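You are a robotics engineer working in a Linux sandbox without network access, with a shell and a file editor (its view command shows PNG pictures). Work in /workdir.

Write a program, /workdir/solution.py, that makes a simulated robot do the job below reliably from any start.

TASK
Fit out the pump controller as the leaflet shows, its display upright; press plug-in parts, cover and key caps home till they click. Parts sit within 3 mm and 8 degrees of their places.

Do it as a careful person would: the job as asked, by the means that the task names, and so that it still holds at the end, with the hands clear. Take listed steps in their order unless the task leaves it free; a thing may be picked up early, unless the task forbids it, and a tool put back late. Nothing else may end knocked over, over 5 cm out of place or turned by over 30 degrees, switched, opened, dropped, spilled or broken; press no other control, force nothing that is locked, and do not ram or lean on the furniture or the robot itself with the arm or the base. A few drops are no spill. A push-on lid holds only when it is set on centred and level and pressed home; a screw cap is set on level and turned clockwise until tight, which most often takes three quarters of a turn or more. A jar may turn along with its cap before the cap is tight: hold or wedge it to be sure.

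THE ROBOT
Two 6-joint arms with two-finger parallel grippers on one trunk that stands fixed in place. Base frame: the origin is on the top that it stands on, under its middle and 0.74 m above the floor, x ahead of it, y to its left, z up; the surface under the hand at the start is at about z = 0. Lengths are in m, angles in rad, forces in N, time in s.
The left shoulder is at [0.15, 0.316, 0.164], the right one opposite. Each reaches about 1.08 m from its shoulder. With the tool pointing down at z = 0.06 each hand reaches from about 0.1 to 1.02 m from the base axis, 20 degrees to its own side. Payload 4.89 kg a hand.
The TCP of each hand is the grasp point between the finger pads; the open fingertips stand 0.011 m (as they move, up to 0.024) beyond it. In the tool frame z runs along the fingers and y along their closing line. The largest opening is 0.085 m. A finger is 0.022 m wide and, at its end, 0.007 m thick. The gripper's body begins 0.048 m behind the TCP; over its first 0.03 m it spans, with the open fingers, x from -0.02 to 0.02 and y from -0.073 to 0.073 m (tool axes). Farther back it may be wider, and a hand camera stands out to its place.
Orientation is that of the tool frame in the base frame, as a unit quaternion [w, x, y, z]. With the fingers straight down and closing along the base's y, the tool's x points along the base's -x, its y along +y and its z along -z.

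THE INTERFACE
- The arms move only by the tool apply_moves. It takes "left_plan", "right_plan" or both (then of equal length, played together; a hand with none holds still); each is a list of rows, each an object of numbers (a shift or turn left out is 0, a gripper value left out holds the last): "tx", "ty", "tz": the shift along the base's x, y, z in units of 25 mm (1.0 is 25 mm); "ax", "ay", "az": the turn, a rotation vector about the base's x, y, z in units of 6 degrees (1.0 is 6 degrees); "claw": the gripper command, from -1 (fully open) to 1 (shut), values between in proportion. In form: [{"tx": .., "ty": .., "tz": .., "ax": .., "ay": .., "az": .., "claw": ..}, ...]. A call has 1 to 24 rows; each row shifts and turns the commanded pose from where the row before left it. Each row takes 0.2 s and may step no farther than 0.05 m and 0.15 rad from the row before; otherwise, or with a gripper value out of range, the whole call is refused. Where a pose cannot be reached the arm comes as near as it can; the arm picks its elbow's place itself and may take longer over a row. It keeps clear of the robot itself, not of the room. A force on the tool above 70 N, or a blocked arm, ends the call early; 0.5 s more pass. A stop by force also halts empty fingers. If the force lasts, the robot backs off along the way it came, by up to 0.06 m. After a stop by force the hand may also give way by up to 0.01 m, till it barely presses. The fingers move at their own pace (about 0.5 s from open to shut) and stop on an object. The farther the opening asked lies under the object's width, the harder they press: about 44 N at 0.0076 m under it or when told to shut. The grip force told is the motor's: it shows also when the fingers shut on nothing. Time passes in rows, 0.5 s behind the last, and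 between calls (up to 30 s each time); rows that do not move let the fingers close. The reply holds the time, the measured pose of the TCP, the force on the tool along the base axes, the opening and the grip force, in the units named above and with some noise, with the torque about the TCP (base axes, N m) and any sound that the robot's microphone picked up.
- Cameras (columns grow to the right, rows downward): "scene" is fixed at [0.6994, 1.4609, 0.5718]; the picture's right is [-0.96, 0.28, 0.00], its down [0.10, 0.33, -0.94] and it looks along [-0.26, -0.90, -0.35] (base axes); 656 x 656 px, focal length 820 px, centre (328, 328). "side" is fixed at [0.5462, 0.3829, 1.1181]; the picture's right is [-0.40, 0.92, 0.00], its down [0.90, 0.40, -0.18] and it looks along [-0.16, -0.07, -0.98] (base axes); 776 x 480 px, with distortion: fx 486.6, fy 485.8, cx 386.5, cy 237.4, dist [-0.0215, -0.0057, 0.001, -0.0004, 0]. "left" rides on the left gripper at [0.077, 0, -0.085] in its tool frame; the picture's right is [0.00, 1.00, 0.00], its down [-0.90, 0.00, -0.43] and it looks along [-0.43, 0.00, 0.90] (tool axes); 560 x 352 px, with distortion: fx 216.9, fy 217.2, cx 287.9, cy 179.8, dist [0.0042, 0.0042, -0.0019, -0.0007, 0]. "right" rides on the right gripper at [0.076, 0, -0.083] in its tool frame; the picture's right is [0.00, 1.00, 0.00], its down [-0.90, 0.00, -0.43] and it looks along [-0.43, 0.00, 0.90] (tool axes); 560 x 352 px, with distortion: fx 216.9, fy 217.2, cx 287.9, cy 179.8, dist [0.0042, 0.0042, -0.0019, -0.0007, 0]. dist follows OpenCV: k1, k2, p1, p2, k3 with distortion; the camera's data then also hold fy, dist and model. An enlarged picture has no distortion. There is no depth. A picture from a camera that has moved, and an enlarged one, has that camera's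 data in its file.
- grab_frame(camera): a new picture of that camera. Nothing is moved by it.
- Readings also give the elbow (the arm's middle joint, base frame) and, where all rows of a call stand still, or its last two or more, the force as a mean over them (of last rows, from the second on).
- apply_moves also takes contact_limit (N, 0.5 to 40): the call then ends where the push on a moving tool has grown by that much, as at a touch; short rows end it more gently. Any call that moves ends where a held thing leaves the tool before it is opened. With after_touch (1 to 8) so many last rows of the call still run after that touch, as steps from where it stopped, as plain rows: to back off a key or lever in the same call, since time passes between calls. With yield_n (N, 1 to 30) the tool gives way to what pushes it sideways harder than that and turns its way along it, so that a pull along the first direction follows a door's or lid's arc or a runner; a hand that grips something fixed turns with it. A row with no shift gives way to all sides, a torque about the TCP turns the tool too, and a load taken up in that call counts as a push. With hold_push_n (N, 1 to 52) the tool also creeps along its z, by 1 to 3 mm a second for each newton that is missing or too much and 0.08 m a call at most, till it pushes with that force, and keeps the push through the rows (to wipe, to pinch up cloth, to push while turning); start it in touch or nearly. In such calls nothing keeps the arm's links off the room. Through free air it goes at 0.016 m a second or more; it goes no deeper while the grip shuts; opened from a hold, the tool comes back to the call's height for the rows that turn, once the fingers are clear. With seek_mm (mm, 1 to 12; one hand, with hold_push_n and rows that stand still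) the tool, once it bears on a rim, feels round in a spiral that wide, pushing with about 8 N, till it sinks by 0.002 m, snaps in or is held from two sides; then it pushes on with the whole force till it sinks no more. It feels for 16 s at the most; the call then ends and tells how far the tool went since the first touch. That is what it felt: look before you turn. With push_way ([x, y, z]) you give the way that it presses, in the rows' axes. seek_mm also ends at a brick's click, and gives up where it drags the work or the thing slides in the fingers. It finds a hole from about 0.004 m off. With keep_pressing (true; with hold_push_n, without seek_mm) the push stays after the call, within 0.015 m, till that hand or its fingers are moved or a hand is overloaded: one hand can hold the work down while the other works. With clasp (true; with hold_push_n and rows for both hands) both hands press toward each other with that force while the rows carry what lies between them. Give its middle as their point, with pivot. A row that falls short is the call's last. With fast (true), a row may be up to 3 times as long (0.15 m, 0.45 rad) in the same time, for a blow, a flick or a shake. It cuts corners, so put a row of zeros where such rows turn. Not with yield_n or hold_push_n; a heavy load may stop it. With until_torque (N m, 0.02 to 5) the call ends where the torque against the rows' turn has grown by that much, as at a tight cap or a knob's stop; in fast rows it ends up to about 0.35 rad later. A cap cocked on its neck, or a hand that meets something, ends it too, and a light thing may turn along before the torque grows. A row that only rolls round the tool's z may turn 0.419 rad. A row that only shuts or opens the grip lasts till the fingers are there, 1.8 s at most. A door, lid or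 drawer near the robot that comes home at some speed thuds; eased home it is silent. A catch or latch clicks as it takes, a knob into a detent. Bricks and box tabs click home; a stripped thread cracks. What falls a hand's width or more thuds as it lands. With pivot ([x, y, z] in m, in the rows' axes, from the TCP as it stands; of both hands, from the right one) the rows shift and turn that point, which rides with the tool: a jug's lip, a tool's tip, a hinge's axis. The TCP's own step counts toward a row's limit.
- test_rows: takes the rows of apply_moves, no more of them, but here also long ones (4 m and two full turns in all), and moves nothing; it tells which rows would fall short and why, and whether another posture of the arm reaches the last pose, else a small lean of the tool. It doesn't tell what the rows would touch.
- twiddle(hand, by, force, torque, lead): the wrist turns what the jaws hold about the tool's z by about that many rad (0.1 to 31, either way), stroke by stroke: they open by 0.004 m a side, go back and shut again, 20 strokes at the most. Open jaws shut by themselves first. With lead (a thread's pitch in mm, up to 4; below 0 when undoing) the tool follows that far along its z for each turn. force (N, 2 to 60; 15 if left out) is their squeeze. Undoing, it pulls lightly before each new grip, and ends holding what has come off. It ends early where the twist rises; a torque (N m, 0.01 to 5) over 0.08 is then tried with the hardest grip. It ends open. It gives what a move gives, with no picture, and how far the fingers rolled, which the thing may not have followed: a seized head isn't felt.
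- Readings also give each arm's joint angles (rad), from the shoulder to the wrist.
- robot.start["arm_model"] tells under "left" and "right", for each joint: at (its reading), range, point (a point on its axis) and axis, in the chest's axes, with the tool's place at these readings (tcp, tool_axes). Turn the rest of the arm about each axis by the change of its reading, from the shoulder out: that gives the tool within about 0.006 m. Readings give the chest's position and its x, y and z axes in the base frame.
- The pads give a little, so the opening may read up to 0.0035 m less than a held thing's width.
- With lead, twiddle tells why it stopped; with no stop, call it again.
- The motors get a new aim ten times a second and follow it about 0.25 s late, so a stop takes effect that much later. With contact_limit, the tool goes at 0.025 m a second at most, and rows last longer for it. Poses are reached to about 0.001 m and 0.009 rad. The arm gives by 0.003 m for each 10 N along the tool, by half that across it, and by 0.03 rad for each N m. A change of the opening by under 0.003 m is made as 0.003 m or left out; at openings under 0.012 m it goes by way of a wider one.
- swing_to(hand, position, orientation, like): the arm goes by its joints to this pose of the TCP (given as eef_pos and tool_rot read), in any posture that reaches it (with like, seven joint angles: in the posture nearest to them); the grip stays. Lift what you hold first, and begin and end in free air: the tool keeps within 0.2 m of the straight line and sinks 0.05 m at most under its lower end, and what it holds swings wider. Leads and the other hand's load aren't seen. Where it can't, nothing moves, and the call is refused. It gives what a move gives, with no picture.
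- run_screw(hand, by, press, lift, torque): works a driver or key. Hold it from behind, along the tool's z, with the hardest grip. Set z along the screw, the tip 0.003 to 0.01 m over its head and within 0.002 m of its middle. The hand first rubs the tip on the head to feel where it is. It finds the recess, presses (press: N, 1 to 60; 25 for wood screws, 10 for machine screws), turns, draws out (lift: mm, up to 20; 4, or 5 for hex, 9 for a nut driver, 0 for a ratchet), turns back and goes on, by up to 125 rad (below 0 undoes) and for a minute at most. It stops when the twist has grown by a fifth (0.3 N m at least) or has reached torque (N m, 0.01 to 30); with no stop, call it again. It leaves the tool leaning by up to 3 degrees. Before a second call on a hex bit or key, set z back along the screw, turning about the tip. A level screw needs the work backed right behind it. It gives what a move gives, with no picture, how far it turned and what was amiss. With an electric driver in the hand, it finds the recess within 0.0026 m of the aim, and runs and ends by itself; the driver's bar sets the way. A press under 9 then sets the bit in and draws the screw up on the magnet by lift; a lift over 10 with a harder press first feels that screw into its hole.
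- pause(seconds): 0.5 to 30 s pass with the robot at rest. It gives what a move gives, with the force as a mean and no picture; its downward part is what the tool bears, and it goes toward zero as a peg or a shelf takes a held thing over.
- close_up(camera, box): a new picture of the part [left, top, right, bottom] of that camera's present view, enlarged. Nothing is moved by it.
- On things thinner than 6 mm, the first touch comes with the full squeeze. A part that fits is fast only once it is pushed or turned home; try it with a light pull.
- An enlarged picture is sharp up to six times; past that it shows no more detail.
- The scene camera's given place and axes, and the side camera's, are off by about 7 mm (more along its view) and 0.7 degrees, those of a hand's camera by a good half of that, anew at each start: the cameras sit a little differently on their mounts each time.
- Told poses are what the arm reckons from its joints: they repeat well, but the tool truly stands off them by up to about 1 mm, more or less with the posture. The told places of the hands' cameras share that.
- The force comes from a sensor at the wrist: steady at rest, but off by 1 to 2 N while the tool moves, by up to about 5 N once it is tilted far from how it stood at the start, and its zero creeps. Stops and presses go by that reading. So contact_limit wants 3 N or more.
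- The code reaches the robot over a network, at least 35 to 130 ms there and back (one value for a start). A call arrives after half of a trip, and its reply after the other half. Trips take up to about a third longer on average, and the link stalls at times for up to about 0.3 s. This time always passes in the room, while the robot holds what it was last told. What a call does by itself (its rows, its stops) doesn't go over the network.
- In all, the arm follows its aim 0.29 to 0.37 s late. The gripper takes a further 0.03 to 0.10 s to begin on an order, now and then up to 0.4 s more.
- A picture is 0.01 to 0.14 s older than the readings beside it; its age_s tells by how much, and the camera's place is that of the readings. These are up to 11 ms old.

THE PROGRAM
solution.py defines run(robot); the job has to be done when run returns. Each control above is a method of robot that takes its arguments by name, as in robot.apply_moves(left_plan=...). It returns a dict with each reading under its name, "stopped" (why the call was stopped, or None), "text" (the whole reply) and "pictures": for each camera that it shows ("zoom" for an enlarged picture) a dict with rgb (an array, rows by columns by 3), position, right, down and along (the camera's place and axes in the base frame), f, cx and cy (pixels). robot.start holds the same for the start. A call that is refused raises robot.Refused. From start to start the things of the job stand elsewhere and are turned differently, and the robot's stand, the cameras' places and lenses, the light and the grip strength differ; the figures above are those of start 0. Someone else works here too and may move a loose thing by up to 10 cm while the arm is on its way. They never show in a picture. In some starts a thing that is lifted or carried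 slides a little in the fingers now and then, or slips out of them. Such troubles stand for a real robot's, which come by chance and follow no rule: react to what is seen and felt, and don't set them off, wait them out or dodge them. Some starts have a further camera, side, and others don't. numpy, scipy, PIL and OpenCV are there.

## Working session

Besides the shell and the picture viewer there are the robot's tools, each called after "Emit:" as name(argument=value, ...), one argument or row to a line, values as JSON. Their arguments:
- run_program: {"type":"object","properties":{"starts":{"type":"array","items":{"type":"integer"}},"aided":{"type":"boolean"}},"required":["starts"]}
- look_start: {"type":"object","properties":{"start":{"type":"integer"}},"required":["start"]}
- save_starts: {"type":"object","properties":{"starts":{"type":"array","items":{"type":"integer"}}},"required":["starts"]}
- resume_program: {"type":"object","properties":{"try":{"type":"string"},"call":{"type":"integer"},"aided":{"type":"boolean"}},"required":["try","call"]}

Start 0 reads:
t: 0.0
left_eef_pos: [0.4609, 0.5904, 0.3553]
left_tool_rot: [0.001, 0.0, 1.0, 0.0]
left_ft_force: [0.0, 0.0, 0.0]
left_moment: [0.0, 0.0, 0.0]
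left_width: 0.0851
left_grasp_force: 0.1
left_joint angles: [-0.714, -0.183, 0.0, 1.714, 1.532, 1.571, -0.714]
left_elbow: [0.0061, 0.364, 0.5821]
right_eef_pos: [0.3871, 0.0335, 0.3377]
right_tool_rot: [0.0, 0.0, 1.0, 0.0]
right_ft_force: [0.0, 0.0, 0.0]
right_moment: [0.0, 0.0, 0.0]
right_width: 0.0851
right_grasp_force: 0.0
right_joint angles: [0.703, 0.12, 0.0, 1.466, 1.587, 1.571, 0.703]
right_elbow: [0.0942, -0.382, 0.5859]
chest position: [-0.0001, -0.0, 0.1641]
chest axes: [[1.0, 0.0002, 0.0], [-0.0002, 1.0, 0.0], [0.0, 0.0, 1.0]]
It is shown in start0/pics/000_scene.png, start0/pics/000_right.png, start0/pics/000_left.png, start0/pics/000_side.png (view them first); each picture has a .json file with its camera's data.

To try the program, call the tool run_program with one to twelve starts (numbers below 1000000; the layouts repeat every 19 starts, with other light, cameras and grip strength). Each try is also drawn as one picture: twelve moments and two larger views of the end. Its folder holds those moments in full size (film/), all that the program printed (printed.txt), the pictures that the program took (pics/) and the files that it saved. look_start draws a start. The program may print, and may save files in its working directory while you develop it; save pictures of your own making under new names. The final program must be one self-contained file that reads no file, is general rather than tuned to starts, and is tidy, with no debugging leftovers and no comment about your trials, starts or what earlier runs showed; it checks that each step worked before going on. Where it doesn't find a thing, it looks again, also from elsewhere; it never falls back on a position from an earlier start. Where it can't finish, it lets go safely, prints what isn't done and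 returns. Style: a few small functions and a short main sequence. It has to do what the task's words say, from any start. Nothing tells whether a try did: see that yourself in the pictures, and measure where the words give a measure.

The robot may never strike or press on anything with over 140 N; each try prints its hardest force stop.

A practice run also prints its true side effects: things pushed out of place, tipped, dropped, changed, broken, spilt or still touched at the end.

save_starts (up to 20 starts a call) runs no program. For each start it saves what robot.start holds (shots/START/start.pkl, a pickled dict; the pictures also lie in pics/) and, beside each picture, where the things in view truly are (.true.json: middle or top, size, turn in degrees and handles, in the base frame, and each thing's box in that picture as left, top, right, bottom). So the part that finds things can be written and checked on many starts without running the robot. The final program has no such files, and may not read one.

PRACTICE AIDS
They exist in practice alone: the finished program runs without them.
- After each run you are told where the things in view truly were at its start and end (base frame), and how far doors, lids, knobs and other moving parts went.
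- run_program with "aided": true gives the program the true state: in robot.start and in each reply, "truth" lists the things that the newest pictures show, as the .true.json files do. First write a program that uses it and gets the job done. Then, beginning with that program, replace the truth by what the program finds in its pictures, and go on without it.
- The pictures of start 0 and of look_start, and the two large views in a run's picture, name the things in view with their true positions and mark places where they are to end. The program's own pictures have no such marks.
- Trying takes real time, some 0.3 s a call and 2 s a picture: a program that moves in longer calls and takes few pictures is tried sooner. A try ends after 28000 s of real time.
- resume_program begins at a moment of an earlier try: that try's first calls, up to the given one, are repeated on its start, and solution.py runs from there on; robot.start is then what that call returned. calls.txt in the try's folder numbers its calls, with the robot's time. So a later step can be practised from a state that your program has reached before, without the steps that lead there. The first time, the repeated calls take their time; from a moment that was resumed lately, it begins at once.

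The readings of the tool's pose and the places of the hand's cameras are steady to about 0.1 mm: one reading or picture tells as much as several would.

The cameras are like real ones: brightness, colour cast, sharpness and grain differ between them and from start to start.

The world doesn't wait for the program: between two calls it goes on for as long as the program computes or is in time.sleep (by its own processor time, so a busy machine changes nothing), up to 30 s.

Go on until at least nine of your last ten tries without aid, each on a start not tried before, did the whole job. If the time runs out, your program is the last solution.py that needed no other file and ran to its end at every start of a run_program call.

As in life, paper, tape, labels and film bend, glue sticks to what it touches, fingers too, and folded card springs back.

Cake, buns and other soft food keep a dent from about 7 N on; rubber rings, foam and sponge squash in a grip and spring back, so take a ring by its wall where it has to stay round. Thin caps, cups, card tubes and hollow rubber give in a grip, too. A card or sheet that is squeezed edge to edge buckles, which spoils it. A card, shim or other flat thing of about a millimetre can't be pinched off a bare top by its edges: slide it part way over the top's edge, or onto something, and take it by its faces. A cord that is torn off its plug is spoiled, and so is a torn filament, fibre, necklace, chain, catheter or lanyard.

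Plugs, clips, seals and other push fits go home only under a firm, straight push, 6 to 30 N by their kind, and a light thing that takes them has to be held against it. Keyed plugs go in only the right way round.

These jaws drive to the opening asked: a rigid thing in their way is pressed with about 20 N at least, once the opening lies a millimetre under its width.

```bash
cd /workdir; ls -laR . | head -50; cat start0/pics/*.json | head -150; nproc; free -g; python3 -V
```

```text
.:
total 16
drwxr-xr-x  4 agent agent 4096 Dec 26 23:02 .
drwxr-xr-x 22 root  root  4096 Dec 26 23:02 ..
drwxr-xr-x  2 agent agent 4096 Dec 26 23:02 pics
drwxr-xr-x  3 agent agent 4096 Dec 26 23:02 start0

./pics:
total 8
drwxr-xr-x 2 agent agent 4096 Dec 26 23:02 .
drwxr-xr-x 4 agent agent 4096 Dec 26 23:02 ..

./start0:
total 12
drwxr-xr-x 3 agent agent 4096 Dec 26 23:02 .
drwxr-xr-x 4 agent agent 4096 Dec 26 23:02 ..
drwxr-xr-x 2 agent agent 4096 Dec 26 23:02 pics

./start0/pics:
total 1868
drwxr-xr-x 2 agent agent   4096 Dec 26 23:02 .
drwxr-xr-x 3 agent agent   4096 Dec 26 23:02 ..
-rw-r--r-- 1 agent agent    274 Jan  1  1970 000_left.json
-rw-r--r-- 1 agent agent 328083 Jan  1  1970 000_left.png
-rw-r--r-- 1 agent agent    272 Jan  1  1970 000_right.json
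-rw-r--r-- 1 agent agent 313183 Jan  1  1970 000_right.png
-rw-r--r-- 1 agent agent    198 Jan  1  1970 000_scene.json
-rw-r--r-- 1 agent agent 628809 Jan  1  1970 000_scene.png
-rw-r--r-- 1 agent agent    276 Jan  1  1970 000_side.json
-rw-r--r-- 1 agent agent 609162 Jan  1  1970 000_side.png
{"position": [0.3839, 0.5911, 0.4399], "right": [-0.0013, 1.0, 0.0018], "down": [0.9021, 0.0004, 0.4317], "along": [0.4317, 0.0021, -0.9021], "f": 216.9, "cx": 287.9, "cy": 179.8, "fy": 217.2, "dist": [0.0042, 0.0042, -0.0019, -0.0007, 0], "model": "radial", "age_s": 0.024}{"position": [0.3103, 0.0331, 0.4205], "right": [-0.001, 1.0, 0.001], "down": [0.9026, 0.0004, 0.4305], "along": [0.4305, 0.0013, -0.9026], "f": 216.9, "cx": 287.9, "cy": 179.8, "fy": 217.2, "dist": [0.0042, 0.0042, -0.0019, -0.0007, 0], "model": "radial", "age_s": 0.026}{"position": [0.6994, 1.4609, 0.5718], "right": [-0.9602, 0.2792, 0.0], "down": [0.0972, 0.3342, -0.9375], "along": [-0.2617, -0.9002, -0.3481], "f": 819.8, "cx": 328.0, "cy": 328.0, "age_s": 0.045}{"position": [0.5462, 0.3829, 1.1181], "right": [-0.4019, 0.9157, 0.0], "down": [0.9013, 0.3956, -0.1766], "along": [-0.1617, -0.071, -0.9843], "f": 486.6, "cx": 386.5, "cy": 237.4, "fy": 485.8, "dist": [-0.0215, -0.0057, 0.001, -0.0004, 0], "model": "radial", "age_s": 0.044}2
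               total        used        free      shared  buff/cache   available
Mem:               3           0           3           0           0           3
Swap:              0           0           0
Python 3.13.15
```

View /workdir/start0/pics/000_scene.png

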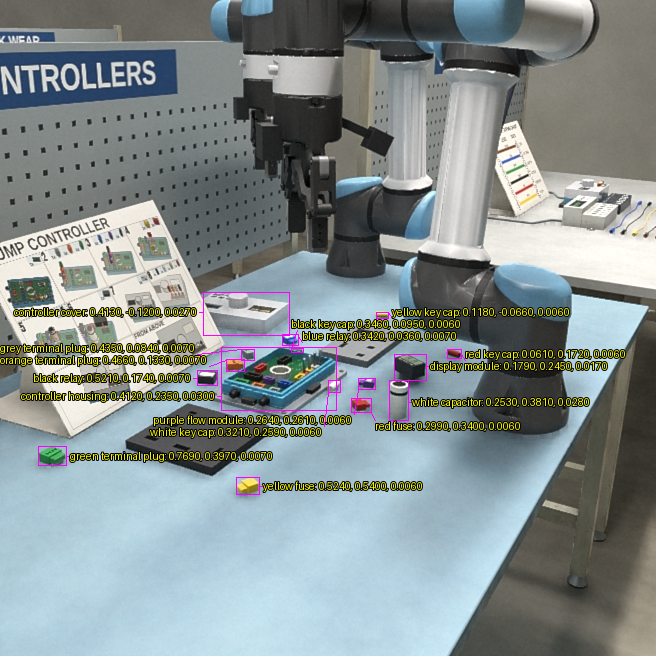

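View /workdir/start0/pics/000_right.png

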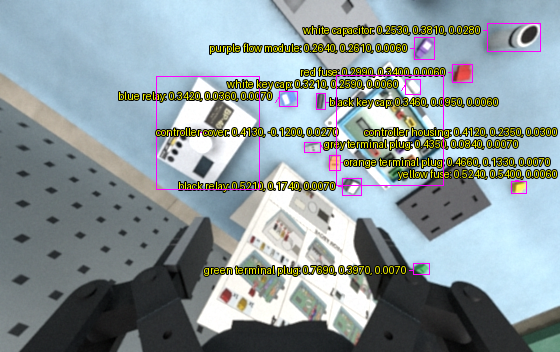

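View /workdir/start0/pics/000_left.png

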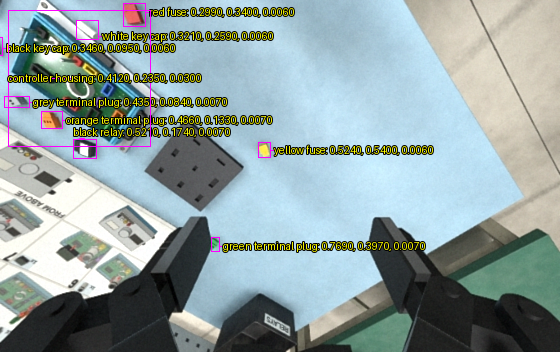

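View /workdir/start0/pics/000_side.png

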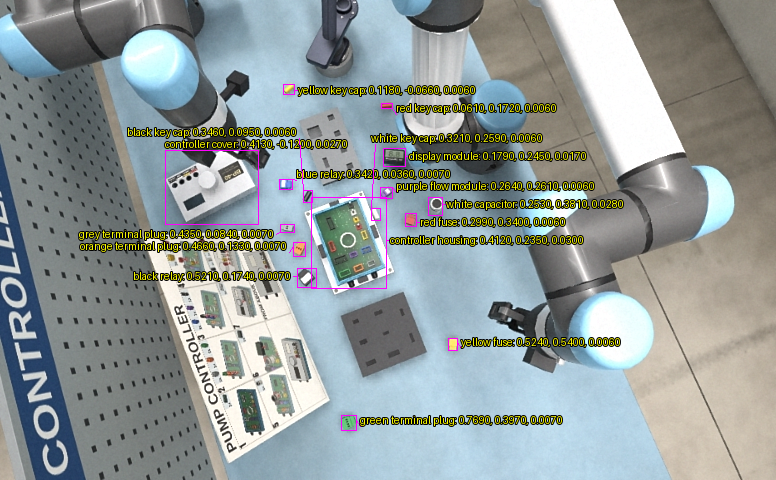

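Emit:
save_starts(
  starts=[0,1,2,3,4,5,6,7,8,9,10,11,12,13,14,15,16,17,18],
)

```text
shots/0: start.pkl, pics/000_scene.true.json, pics/000_right.true.json, pics/000_left.true.json, pics/000_side.true.json
shots/1: start.pkl, pics/000_scene.true.json, pics/000_right.true.json, pics/000_left.true.json, pics/000_side.true.json
shots/2: start.pkl, pics/000_scene.true.json, pics/000_right.true.json, pics/000_left.true.json, pics/000_side.true.json
shots/3: start.pkl, pics/000_scene.true.json, pics/000_right.true.json, pics/000_left.true.json, pics/000_side.true.json
shots/4: start.pkl, pics/000_scene.true.json, pics/000_right.true.json, pics/000_left.true.json, pics/000_side.true.json
shots/5: start.pkl, pics/000_scene.true.json, pics/000_right.true.json, pics/000_left.true.json, pics/000_side.true.json
shots/6: start.pkl, pics/000_scene.true.json, pics/000_right.true.json, pics/000_left.true.json, pics/000_side.true.json
shots/7: start.pkl, pics/000_scene.true.json, pics/000_right.true.json, pics/000_left.true.json, pics/000_side.true.json
shots/8: start.pkl, pics/000_scene.true.json, pics/000_right.true.json, pics/000_left.true.json, pics/000_side.true.json
shots/9: start.pkl, pics/000_scene.true.json, pics/000_right.true.json, pics/000_left.true.json, pics/000_side.true.json
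shots/10: start.pkl, pics/000_scene.true.json, pics/000_right.true.json, pics/000_left.true.json, pics/000_side.true.json
shots/11: start.pkl, pics/000_scene.true.json, pics/000_right.true.json, pics/000_left.true.json, pics/000_side.true.json
shots/12: start.pkl, pics/000_scene.true.json, pics/000_right.true.json, pics/000_left.true.json, pics/000_side.true.json
shots/13: start.pkl, pics/000_scene.true.json, pics/000_right.true.json, pics/000_left.true.json, pics/000_side.true.json
shots/14: start.pkl, pics/000_scene.true.json, pics/000_right.true.json, pics/000_left.true.json, pics/000_side.true.json
shots/15: start.pkl, pics/000_scene.true.json, pics/000_right.true.json, pics/000_left.true.json, pics/000_side.true.json
shots/16: start.pkl, pics/000_scene.true.json, pics/000_right.true.json, pics/000_left.true.json, pics/000_side.true.json
shots/17: start.pkl, pics/000_scene.true.json, pics/000_right.true.json, pics/000_left.true.json, pics/000_side.true.json
shots/18: start.pkl, pics/000_scene.true.json, pics/000_right.true.json, pics/000_left.true.json, pics/000_side.true.json
```

```bash
cd /workdir; ls -R shots | head -40; cat shots/0/pics/*scene*.true.json; pip list 2>/dev/null
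```

```text
shots:
0
1
10
11
12
13
14
15
16
17
18
2
3
4
5
6
7
8
9

shots/0:
pics
start.pkl

shots/0/pics:
000_left.json
000_left.png
000_left.true.json
000_right.json
000_right.png
000_right.true.json
000_scene.json
000_scene.png
000_scene.true.json
000_side.json
000_side.png
000_side.true.json

shots/1:
{"time_s": 0.0, "things": [{"name": "white capacitor", "centre": [0.253, 0.381, 0.028], "size": [0.028, 0.028, 0.055], "yaw": -47.0, "tilt": 0, "foot_top_z": [0.0, 0.055], "box": [389, 380, 408, 420]}, {"name": "green terminal plug", "centre": [0.769, 0.397, 0.007], "size": [0.014, 0.024, 0.029], "yaw": 135.0, "tilt": 90, "foot_top_z": [0.0, 0.014], "box": [38, 446, 66, 465]}, {"name": "orange terminal plug", "centre": [0.466, 0.133, 0.007], "size": [0.014, 0.019, 0.029], "yaw": 178.0, "tilt": 90, "foot_top_z": [0.0, 0.014], "box": [226, 359, 244, 371]}, {"name": "grey terminal plug", "centre": [0.435, 0.084, 0.007], "size": [0.014, 0.014, 0.029], "yaw": -76.0, "tilt": 90, "foot_top_z": [0.0, 0.014], "box": [241, 349, 254, 360]}, {"name": "black relay", "centre": [0.521, 0.174, 0.007], "size": [0.014, 0.029, 0.033], "yaw": -114.0, "tilt": 90, "foot_top_z": [0.0, 0.014], "box": [197, 370, 217, 385]}, {"name": "purple flow module", "centre": [0.264, 0.261, 0.006], "size": [0.012, 0.016, 0.027], "yaw": -29.0, "tilt": 90, "foot_top_z": [0.0, 0.012], "box": [358, 378, 375, 389]}, {"name": "blue relay", "centre": [0.342, 0.036, 0.007], "size": [0.013, 0.021, 0.027], "yaw": 111.0, "tilt": 90, "foot_top_z": [0.0, 0.013], "box": [282, 334, 298, 345]}, {"name": "red fuse", "centre": [0.299, 0.34, 0.006], "size": [0.022, 0.012, 0.025], "yaw": 97.0, "tilt": 90, "foot_top_z": [0.0, 0.012], "box": [351, 398, 371, 412]}, {"name": "yellow fuse", "centre": [0.524, 0.54, 0.006], "size":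 [0.018, 0.012, 0.025], "yaw": -71.0, "tilt": 90, "foot_top_z": [0.0, 0.012], "box": [236, 477, 259, 494]}, {"name": "display module", "centre": [0.179, 0.245, 0.017], "size": [0.05, 0.03, 0.033], "yaw": 109.0, "tilt": 0, "foot_top_z": [0.0, 0.033], "box": [394, 354, 426, 380]}, {"name": "controller cover", "centre": [0.413, -0.12, 0.027], "size": [0.176, 0.116, 0.053], "yaw": -37.0, "tilt": 0, "foot_top_z": [0.0, 0.053], "box": [203, 292, 289, 335]}, {"name": "red key cap", "centre": [0.061, 0.172, 0.006], "size": [0.012, 0.012, 0.026], "yaw": 121.0, "tilt": 90, "foot_top_z": [0.0, 0.012], "box": [447, 349, 461, 358]}, {"name": "yellow key cap", "centre": [0.118, -0.066, 0.006], "size": [0.012, 0.012, 0.026], "yaw": -21.0, "tilt": 90, "foot_top_z": [0.0, 0.012], "box": [376, 312, 388, 318]}, {"name": "white key cap", "centre": [0.321, 0.259, 0.006], "size": [0.012, 0.012, 0.026], "yaw": 138.0, "tilt": 90, "foot_top_z": [-0.002, 0.014], "box": [328, 380, 340, 392]}, {"name": "black key cap", "centre": [0.346, 0.095, 0.006], "size": [0.012, 0.012, 0.026], "yaw": 175.0, "tilt": 90, "foot_top_z": [0.0, 0.012], "box": [291, 348, 303, 352]}, {"name": "controller housing", "centre": [0.412, 0.235, 0.03], "size": [0.191, 0.116, 0.044], "yaw": -135.0, "tilt": 0, "foot_top_z": [0.008, 0.052], "box": [221, 347, 336, 410]}]}
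```

```bash
cd /workdir; mkdir -p v; python3 -c "
import cv2,numpy as np
for k,r in enumerate([range(0,6),range(6,12),range(12,18)]):
    ims=[cv2.imread(f'shots/{s}/pics/000_scene.png') for s in r]
    ims=[cv2.resize(i,(656,656)) for i in ims]
    cv2.imwrite(f'v/m{k}.jpg',np.vstack([np.hstack(ims[:3]),np.hstack(ims[3:])]))
"
```

```text
(no output)
```

View /workdir/v/m0.jpg

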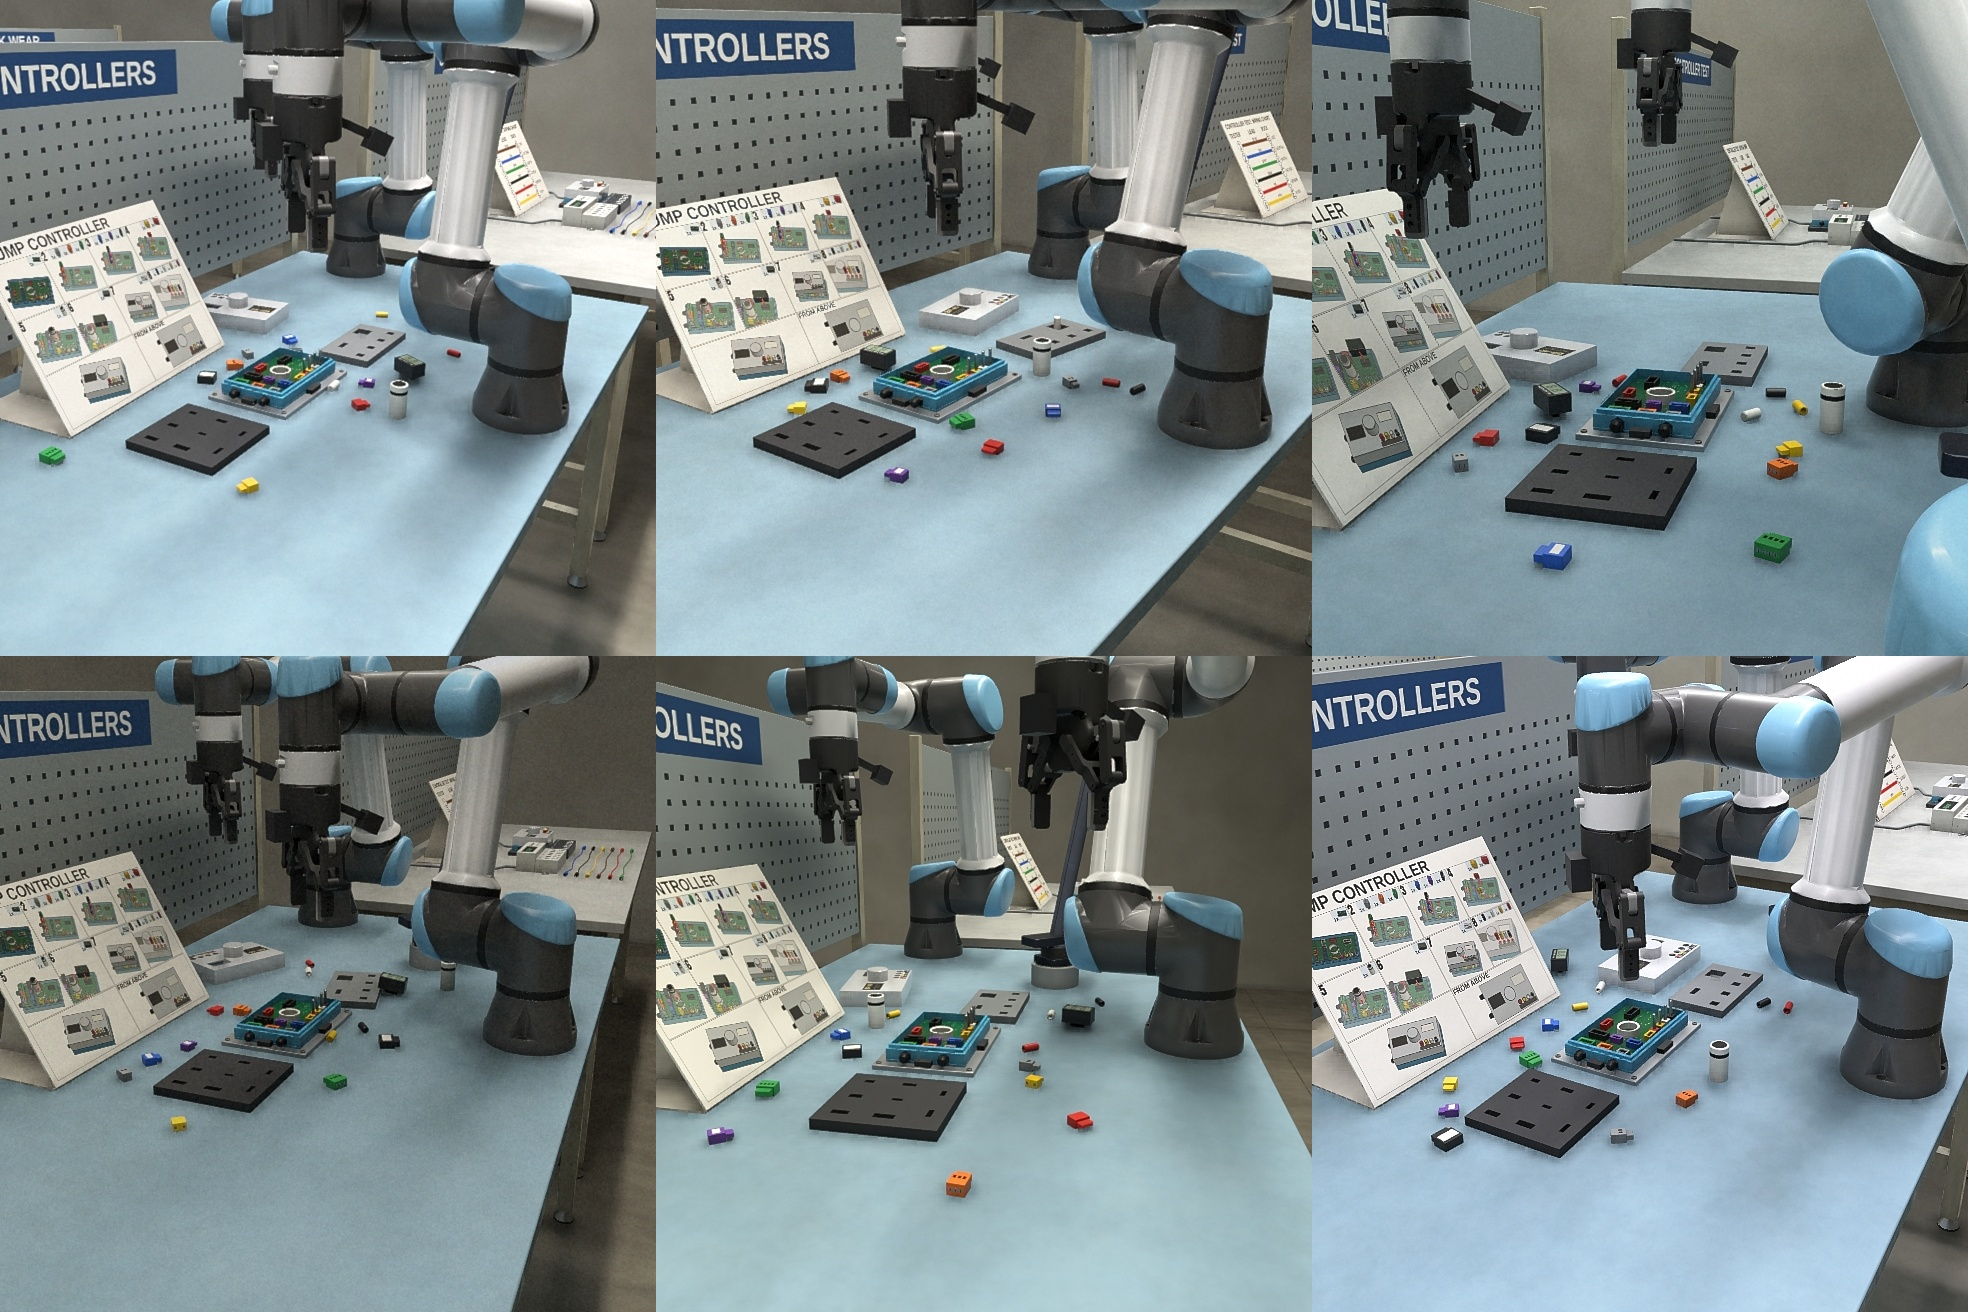

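```bash
cd /workdir; cat > lst.py <<'E'
import json,glob,pickle,sys
def truth(s):
    T={}
    for f in glob.glob(f'shots/{s}/pics/*.true.json'):
        for t in json.load(open(f))['things']: T[t['name']]=t
    return T
if __name__=='__main__':
  for s in map(int,sys.argv[1:]):
    T=truth(s)
    d=pickle.load(open(f'shots/{s}/start.pkl','rb'))
    print('==',s,d['left_eef_pos'],d['right_eef_pos'],list(d['pictures']), d['arm_model']['left']['point'][0],d['arm_model']['right']['point'][0])
    out=[]
    for n,t in T.items():
        small=max(t['size'])<0.04 and t['size'][0]<0.025
        odd=(small and (t['tilt']!=90 or t['foot_top_z'][0]>0.001)) or (not small and t['tilt']!=0)
        if odd or max(t['size'])>0.1: out.append(f"{n}{t['centre']} y{t['yaw']} t{t['tilt']}")
    print('   ',len(T),'; '.join(out))
E
python3 lst.py $(seq 0 18)
cat > solution.py <<'E'
import numpy as np, cv2
def run(robot):
    r=robot.close_up(camera='scene', box=[0,190,240,440])
    r=robot.close_up(camera='scene', box=[0,200,110,310])
    r=robot.close_up(camera='side', box=[300,185,410,295])
    print(r['text'])
    print({k:v for k,v in r['pictures']['zoom'].items() if k!='rgb'}, r['pictures']['zoom']['rgb'].shape)
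    r=robot.close_up(camera='left', box=[0,0,180,180])
    print({k:v for k,v in r['pictures']['zoom'].items() if k!='rgb'}, r['pictures']['zoom']['rgb'].shape)
    r=robot.close_up(camera='left', box=[0,0,560,352])
    print({k:v for k,v in r['pictures']['zoom'].items() if k!='rgb'}, r['pictures']['zoom']['rgb'].shape)
    r=robot.apply_moves(left_plan=[{'tz':-1}]*2)
    print(r['text']); print(list(r), list(r['pictures']))
    r=robot.test_rows(left_plan=[{'tz':-1}]*2+[{'ty':50}])
    print(r)
    print([a for a in dir(robot)])
    print(robot.start.get('truth'))
E
```

```text
== 0 [0.4609, 0.5904, 0.3553] [0.3871, 0.0335, 0.3377] ['scene', 'right', 'left', 'side'] [0.06, 0.42, 0.0] [0.06, -0.42, 0.0]
    16 controller cover[0.413, -0.12, 0.027] y-37.0 t0; controller housing[0.412, 0.235, 0.03] y-135.0 t0
== 1 [0.4408, 0.5403, 0.3233] [0.3851, 0.0513, 0.3551] ['scene', 'right', 'left', 'side'] [0.06, 0.42, 0.0] [0.06, -0.42, 0.0]
    16 controller cover[0.313, -0.109, 0.027] y-127.0 t0; white key cap[0.174, 0.0, 0.017] y94.0 t0; black parts holder[0.566, 0.389, 0.007] y-135.0 t0
== 2 [0.5526, -0.0973, 0.256] [0.4101, -0.4329, 0.33] ['scene', 'right', 'left', 'side'] [0.06, 0.42, 0.0] [0.06, -0.42, 0.0]
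    16 controller cover[0.618, -0.462, 0.027] y-15.0 t0; controller leaflet[0.678, -0.133, 0.133] y-87.0 t0
== 3 [0.4751, 0.4991, 0.2828] [0.4673, 0.0838, 0.3128] ['scene', 'right', 'left', 'side'] [0.06, 0.42, 0.0] [0.06, -0.42, 0.0]
    16 display module[0.165, 0.136, 0.018] y-39.0 t9; controller cover[0.394, -0.127, 0.027] y19.0 t0; black parts holder[0.566, 0.389, 0.007] y-135.0 t0
== 4 [0.4126, 0.5192, 0.3469] [0.4742, 0.018, 0.3133] ['scene', 'right', 'left', 'side'] [0.06, 0.42, 0.0] [0.06, -0.42, 0.0]
    16 controller cover[0.352, -0.12, 0.027] y-124.0 t0; controller leaflet[0.679, 0.063, 0.133] y-135.0 t0
== 5 [0.4833, 0.5032, 0.2701] [0.3875, 0.0266, 0.3258] ['scene', 'right', 'left', 'side'] [0.06, 0.42, 0.0] [0.06, -0.42, 0.0]
    16 controller cover[0.297, -0.034, 0.027] y-135.0 t0; black parts holder[0.566, 0.389, 0.007] y-135.0 t0
== 6 [0.319, 0.7924, 0.2488] [0.4678, 0.0811, 0.3248] ['scene', 'right', 'left', 'side'] [0.06, 0.42, 0.0] [0.06, -0.42, 0.0]
    16 controller cover[0.343, -0.045, 0.027] y-44.0 t0; controller leaflet[0.714, 0.096, 0.133] y-135.0 t0
== 7 [0.4429, 0.5694, 0.2822] [0.3853, 0.0493, 0.3299] ['scene', 'right', 'left', 'side'] [0.06, 0.42, 0.0] [0.06, -0.42, 0.0]
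    16 controller cover[0.403, -0.105, 0.027] y129.0 t0; black parts holder[0.566, 0.389, 0.007] y-135.0 t0
== 8 [0.4821, 0.6303, 0.3395] [0.475, 0.0097, 0.2827] ['scene', 'right', 'left', 'side'] [0.06, 0.42, 0.0] [0.06, -0.42, 0.0]
    16 controller cover[0.363, -0.07, 0.027] y129.0 t0; controller leaflet[0.685, 0.093, 0.133] y-135.0 t0
== 9 [0.3039, 0.7759, 0.2786] [0.4745, 0.014, 0.2533] ['scene', 'right', 'left', 'side'] [0.06, 0.42, 0.0] [0.06, -0.42, 0.0]
    16 controller cover[0.393, -0.126, 0.027] y131.0 t0; controller housing[0.412, 0.235, 0.03] y-135.0 t0
== 10 [0.475, 0.5574, 0.3415] [0.4751, 0.0049, 0.2835] ['scene', 'right', 'left', 'side'] [0.06, 0.42, 0.0] [0.06, -0.42, 0.0]
    16 controller cover[0.31, -0.082, 0.027] y-37.0 t0; controller leaflet[0.729, 0.146, 0.133] y-138.0 t0
== 11 [0.5566, 0.5619, 0.3282] [0.4716, -0.0541, 0.3025] ['scene', 'right', 'left', 'side'] [0.06, 0.42, 0.0] [0.06, -0.42, 0.0]
    16 controller cover[0.353, -0.08, 0.027] y128.0 t0; controller leaflet[0.685, 0.093, 0.133] y-135.0 t0
== 12 [0.433, 0.4794, 0.3341] [0.5606, 0.0168, 0.3027] ['scene', 'right', 'left', 'side'] [0.06, 0.42, 0.0] [0.06, -0.42, 0.0]
    16 controller cover[0.295, -0.06, 0.027] y39.0 t0; controller leaflet[0.65, 0.036, 0.133] y-134.0 t0
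== 13 [0.5057, 0.5844, 0.2858] [0.4686, 0.0772, 0.2586] ['scene', 'right', 'left', 'side'] [0.06, 0.42, 0.0] [0.06, -0.42, 0.0]
    16 controller cover[0.294, -0.087, 0.027] y148.0 t0; controller leaflet[0.659, 0.068, 0.133] y-131.0 t0
== 14 [0.4965, 0.5746, 0.2832] [0.5519, 0.1013, 0.2489] ['scene', 'right', 'left', 'side'] [0.06, 0.42, 0.0] [0.06, -0.42, 0.0]
    16 controller cover[0.426, -0.082, 0.027] y-179.0 t0; controller leaflet[0.677, 0.161, 0.133] y-137.0 t0
== 15 [0.3329, 0.7662, 0.2802] [0.3874, 0.0227, 0.3412] ['scene', 'right', 'left', 'side'] [0.06, 0.42, 0.0] [0.06, -0.42, 0.0]
    16 controller cover[0.338, -0.123, 0.027] y-18.0 t0; grey parts holder[0.212, 0.092, 0.007] y-135.0 t0
== 16 [0.5121, 0.5603, 0.3261] [0.5608, 0.0152, 0.3106] ['scene', 'right', 'left', 'side'] [0.06, 0.42, 0.0] [0.06, -0.42, 0.0]
    16 display module[0.182, 0.163, 0.018] y-41.0 t9; controller cover[0.265, -0.068, 0.027] y-155.0 t0; controller leaflet[0.642, 0.06, 0.133] y-136.0 t0
== 17 [0.3068, 0.779, 0.3085] [0.4746, 0.0186, 0.2837] ['scene', 'right', 'left', 'side'] [0.06, 0.42, 0.0] [0.06, -0.42, 0.0]
    16 controller cover[0.38, -0.055, 0.027] y51.0 t0; controller leaflet[0.685, 0.093, 0.133] y-135.0 t0
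== 18 [0.4977, 0.4418, 0.3362] [0.4746, 0.0057, 0.3311] ['scene', 'right', 'left', 'side'] [0.06, 0.42, 0.0] [0.06, -0.42, 0.0]
    16 controller cover[0.339, -0.134, 0.027] y-78.0 t0; controller leaflet[0.679, 0.075, 0.133] y-132.0 t0
```

Emit:
run_program(
  starts=[0],
  aided=true,
)

```text
start 0: the program ran to its end; ended at 2 s after 7 calls; force stops 0; side effects: none; picture: runs/002_start0/film.png
truly, at the start (base frame, m): white capacitor middle [0.253, 0.381, 0.028], turned -47.0 degrees; green terminal plug middle [0.769, 0.397, 0.007], turned 135.0 degrees; orange terminal plug middle [0.466, 0.133, 0.007], turned 178.0 degrees; grey terminal plug middle [0.435, 0.084, 0.007], turned -76.0 degrees; black relay middle [0.521, 0.174, 0.007], turned -114.0 degrees; purple flow module middle [0.264, 0.261, 0.006], turned -29.0 degrees; blue relay middle [0.342, 0.036, 0.007], turned 111.0 degrees; red fuse middle [0.299, 0.34, 0.006], turned 97.0 degrees; yellow fuse middle [0.524, 0.54, 0.006], turned -71.0 degrees; display module middle [0.179, 0.245, 0.017], turned 109.0 degrees; controller cover middle [0.413, -0.12, 0.027], turned -37.0 degrees; red key cap middle [0.061, 0.172, 0.006], turned 121.0 degrees; yellow key cap middle [0.118, -0.066, 0.006], turned -21.0 degrees; white key cap middle [0.321, 0.259, 0.006], turned 138.0 degrees; black key cap middle [0.346, 0.095, 0.006], turned 175.0 degrees; controller housing middle [0.412, 0.235, 0.03], turned -135.0 degrees
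truly, at the end (base frame, m): white capacitor middle [0.253, 0.381, 0.028], turned -47.0 degrees; green terminal plug middle [0.769, 0.397, 0.007], turned 135.0 degrees; orange terminal plug middle [0.466, 0.133, 0.007], turned 178.0 degrees; grey terminal plug middle [0.435, 0.084, 0.007], turned -76.0 degrees; black relay middle [0.521, 0.174, 0.007], turned -114.0 degrees; purple flow module middle [0.264, 0.261, 0.006], turned -29.0 degrees; blue relay middle [0.342, 0.036, 0.007], turned 111.0 degrees; red fuse middle [0.299, 0.34, 0.006], turned 97.0 degrees; yellow fuse middle [0.524, 0.54, 0.006], turned -71.0 degrees; display module middle [0.179, 0.245, 0.017], turned 109.0 degrees; controller cover middle [0.413, -0.12, 0.027], turned -37.0 degrees; red key cap middle [0.061, 0.172, 0.006], turned 121.0 degrees; yellow key cap middle [0.118, -0.066, 0.006], turned -21.0 degrees; white key cap middle [0.321, 0.259, 0.006], turned 138.0 degrees; black key cap middle [0.346, 0.095, 0.006], turned 175.0 degrees; black parts holder middle [0.566, 0.389, 0.007], turned -135.0 degrees
__', '__reduce_ex__', '__repr__', '__setattr__', '__sizeof__', '__static_attributes__', '__str__', '__subclasshook__', '__weakref__', '_answer', '_n', 'start']
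[{'name': 'white capacitor', 'centre': [0.253, 0.381, 0.028], 'size': [0.028, 0.028, 0.055], 'yaw': -47.0, 'tilt': 0, 'foot_top_z': [0.0, 0.055]}, {'name': 'green terminal plug', 'centre': [0.769, 0.397, 0.007], 'size': [0.014, 0.024, 0.029], 'yaw': 135.0, 'tilt': 90, 'foot_top_z': [0.0, 0.014]}, {'name': 'orange terminal plug', 'centre': [0.466, 0.133, 0.007], 'size': [0.014, 0.019, 0.029], 'yaw': 178.0, 'tilt': 90, 'foot_top_z': [0.0, 0.014]}, {'name': 'grey terminal plug', 'centre': [0.435, 0.084, 0.007], 'size': [0.014, 0.014, 0.029], 'yaw': -76.0, 'tilt': 90, 'foot_top_z': [0.0, 0.014]}, {'name': 'black relay', 'centre': [0.521, 0.174, 0.007], 'size': [0.014, 0.029, 0.033], 'yaw': -114.0, 'tilt': 90, 'foot_top_z': [0.0, 0.014]}, {'name': 'purple flow module', 'centre': [0.264, 0.261, 0.006], 'size': [0.012, 0.016, 0.027], 'yaw': -29.0, 'tilt': 90, 'foot_top_z': [0.0, 0.012]}, {'name': 'blue relay', 'centre': [0.342, 0.036, 0.007], 'size': [0.013, 0.021, 0.027], 'yaw': 111.0, 'tilt': 90, 'foot_top_z': [0.0, 0.013]}, {'name': 'red fuse', 'centre': [0.299, 0.34, 0.006], 'size': [0.022, 0.012, 0.025], 'yaw': 97.0, 'tilt': 90, 'foot_top_z': [0.0, 0.012]}, {'name': 'yellow fuse', 'centre': [0.524, 0.54, 0.006], 'size': [0.018, 0.012, 0.025], 'yaw': -71.0, 'tilt': 90, 'foot_top_z': [0.0, 0.012]}, {'name': 'display module', 'centre': [0.179, 0.245, 0.017], 'size': [0.05, 0.03, 0.033], 'yaw': 109.0, 'tilt': 0, 'foot_top_z': [0.0, 0.033]}, {'name': 'controller cover', 'centre': [0.413, -0.12, 0.027], 'size': [0.176, 0.116, 0.053], 'yaw': -37.0, 'tilt': 0, 'foot_top_z': [0.0, 0.053]}, {'name': 'red key cap', 'centre': [0.061, 0.172, 0.006], 'size': [0.012, 0.012, 0.026], 'yaw': 121.0, 'tilt': 90, 'foot_top_z': [0.0, 0.012]}, {'name': 'yellow key cap', 'centre': [0.118, -0.066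, 0.006], 'size': [0.012, 0.012, 0.026], 'yaw': -21.0, 'tilt': 90, 'foot_top_z': [0.0, 0.012]}, {'name': 'white key cap', 'centre': [0.321, 0.259, 0.006], 'size': [0.012, 0.012, 0.026], 'yaw': 138.0, 'tilt': 90, 'foot_top_z': [-0.002, 0.014]}, {'name': 'black key cap', 'centre': [0.346, 0.095, 0.006], 'size': [0.012, 0.012, 0.026], 'yaw': 175.0, 'tilt': 90, 'foot_top_z': [0.0, 0.012]}, {'name': 'controller housing', 'centre': [0.412, 0.235, 0.03], 'size': [0.191, 0.116, 0.044], 'yaw': -135.0, 'tilt': 0, 'foot_top_z': [0.008, 0.052]}]
```

```bash
cd /workdir; ls -R runs/002_start0; cut -c1-900 runs/002_start0/printed.txt; cat runs/002_start0/calls.txt
```

```text
runs/002_start0:
calls.txt
film
film.png
pics
printed.txt
solution.py

runs/002_start0/film:
00_0s.png
01_0s.png
02_0s.png
03_0s.png
04_0s.png
05_0s.png
06_2s.png
07_2s.png
08_2s.png
09_2s.png
10_2s.png
11_2s.png

runs/002_start0/pics:
000_left.json
000_left.png
000_right.json
000_right.png
000_scene.json
000_scene.png
000_side.json
000_side.png
001_zoom.json
001_zoom.png
002_zoom.json
002_zoom.png
003_zoom.json
003_zoom.png
004_zoom.json
004_zoom.png
005_zoom.json
005_zoom.png
4.36 times; it has an f, cx and cy of its own
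{'position': array([0.5462, 0.3829, 1.1181]), 'right': array([-0.4019,  0.9157,  0.    ]), 'down': array([ 0.9013,  0.3956, -0.1766]), 'along': array([-0.1617, -0.071 , -0.9843]), 'f': 2122.3, 'cx': 525.5, 'cy': 229.1, 'age_s': 0.018} (481, 776, 3)
{'position': array([0.3841, 0.591 , 0.4398]), 'right': array([-0.0011,  1.    ,  0.0017]), 'down': array([9.021e-01, 2.000e-04, 4.317e-01]), 'along': array([ 0.4317,  0.0019, -0.9021]), 'f': 426.1, 'cx': 562.0, 'cy': 348.1, 'age_s': 0.042} (350, 560, 3)
{'position': array([0.384 , 0.591 , 0.4399]), 'right': array([-0.0011,  1.    ,  0.0017]), 'down': array([9.021e-01, 2.000e-04, 4.317e-01]), 'along': array([ 0.4317,  0.002 , -0.9021]), 'f': 217.0, 'cx': 286.1, 'cy': 177.8, 'age_s': 0.025} (350, 560, 3)
t: 1.8
left_eef_pos: [0.4615, 0.5904, 0.3053]
left_tool_rot: [0.0, 0.0, 1.0, 0.0]
left_ft_force: [0.4, 0.5, -0.5]
left_moment: [-0.07, 0.07, -0.01]
left_width: 0.0851
left_grasp_force: 0.0
left_joint angles: [-0.714, -0.178, 0.0, 1.84, 1.662, 1.571, -0.714]
left_elbow: [0.008, 0.365, 0.5821]
right_eef_pos: [0.387, 0.0335, 0.3377]
right_tool_rot: [0.0, 0.0, 1.0, 0.0]
right_ft_force: [0.2, 0.0, 0.0]
right_moment: [0.0, 0.02, 0.0]
right_width: 0.0851
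right_grasp_force: 0.1
right_joint angles: [0.703, 0.12, 0.0, 1.466, 1.587, 1.571, 0.703]
right_elbow: [0.0942, -0.382, 0.5859]
left joints allow a turn about the tool's z of: [2.269, -3.665]
chest position: [-0.0001, -0.0, 0.1641]
chest axes: [[1.0, 0.0, 0.0], [0.0, 1.0, 0.0], [0.0, 0.0, 1.0]]
['stopped', 'text', 't', 'left_eef_pos', 'left_tool_rot', 'left_ft_force', 'left_moment', 'left_width', 'left_grasp_force', 'left_joint angles', 'left_elbow', 'right_eef_pos', 'right_tool_rot', 'right_ft_force', 'right_moment', 'right_width', 'right_grasp_force', 'right_joint angles', 'right_elbow', "left joints allow a turn about the tool's z of", 'chest position', 'chest axes', 'truth', 'pictures'] []
{'stopped': None, 'text': 'left hand would fall short: row 3 (row 3: joint 3 at its end (1 is at the shoulder); short by 0.661 m and 0.0 rad; no clear posture reaches the last pose from here)', 'left hand would fall short': 'row 3 (row 3: joint 3 at its end (1 is at the shoulder); short by 0.661 m and 0.0 rad; no clear posture reaches the last pose from here)', 'truth': [{'name': 'white capacitor', 'centre': [0.253, 0.381, 0.028], 'size': [0.028, 0.028, 0.055], 'yaw': -47.0, 'tilt': 0, 'foot_top_z': [0.0, 0.055]}, {'name': 'green terminal plug', 'centre': [0.769, 0.397, 0.007], 'size': [0.014, 0.024, 0.029], 'yaw': 135.0, 'tilt': 90, 'foot_top_z': [0.0, 0.014]}, {'name': 'orange terminal plug', 'centre': [0.466, 0.133, 0.007], 'size': [0.014, 0.019, 0.029], 'yaw': 178.0, 'tilt': 90, 'foot_top_z': [0.0, 0.014]}, {'name': 'grey terminal plug', 'centre': [0.435, 0.084, 0.007], 'size': [0.01
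['Refused', '__class__', '__delattr__', '__dict__', '__dir__', '__doc__', '__eq__', '__firstlineno__', '__format__', '__ge__', '__getattr__', '__getattribute__', '__getstate__', '__gt__', '__hash__', '__init__', '__init_subclass__', '__le__', '__lt__', '__module__', '__ne__', '__new__', '__reduce__', '__reduce_ex__', '__repr__', '__setattr__', '__sizeof__', '__static_attributes__', '__str__', '__subclasshook__', '__weakref__', '_answer', '_n', 'start']
[{'name': 'white capacitor', 'centre': [0.253, 0.381, 0.028], 'size': [0.028, 0.028, 0.055], 'yaw': -47.0, 'tilt': 0, 'foot_top_z': [0.0, 0.055]}, {'name': 'green terminal plug', 'centre': [0.769, 0.397, 0.007], 'size': [0.014, 0.024, 0.029], 'yaw': 135.0, 'tilt': 90, 'foot_top_z': [0.0, 0.014]}, {'name': 'orange terminal plug', 'centre': [0.466, 0.133, 0.007], 'size': [0.014, 0.019, 0.029], 'yaw': 178.0, 'tilt': 90, 'foot_top_z': [0.0, 0.014]}, {'name': 'grey terminal plug', 'centre': [0.435, 0.084, 0.007], 'size': [0.014, 0.014, 0.029], 'yaw': -76.0, 'tilt': 90, 'foot_top_z': [0.0, 0.014]}, {'name': 'black relay', 'centre': [0.521, 0.174, 0.007], 'size': [0.014, 0.029, 0.033], 'yaw': -114.0, 'tilt': 90, 'foot_top_z': [0.0, 0.014]}, {'name': 'purple flow module', 'centre': [0.264, 0.261, 0.006], 'size': [0.012, 0.016, 0.027], 'yaw': -29.0, 'tilt': 90, 'foot_top_z': [0.0, 0.012]}, {'name
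1 0.1 s close_up
2 0.2 s close_up
3 0.3 s close_up
4 0.5 s close_up
5 0.6 s close_up
6 1.8 s apply_moves
7 1.9 s test_rows
```

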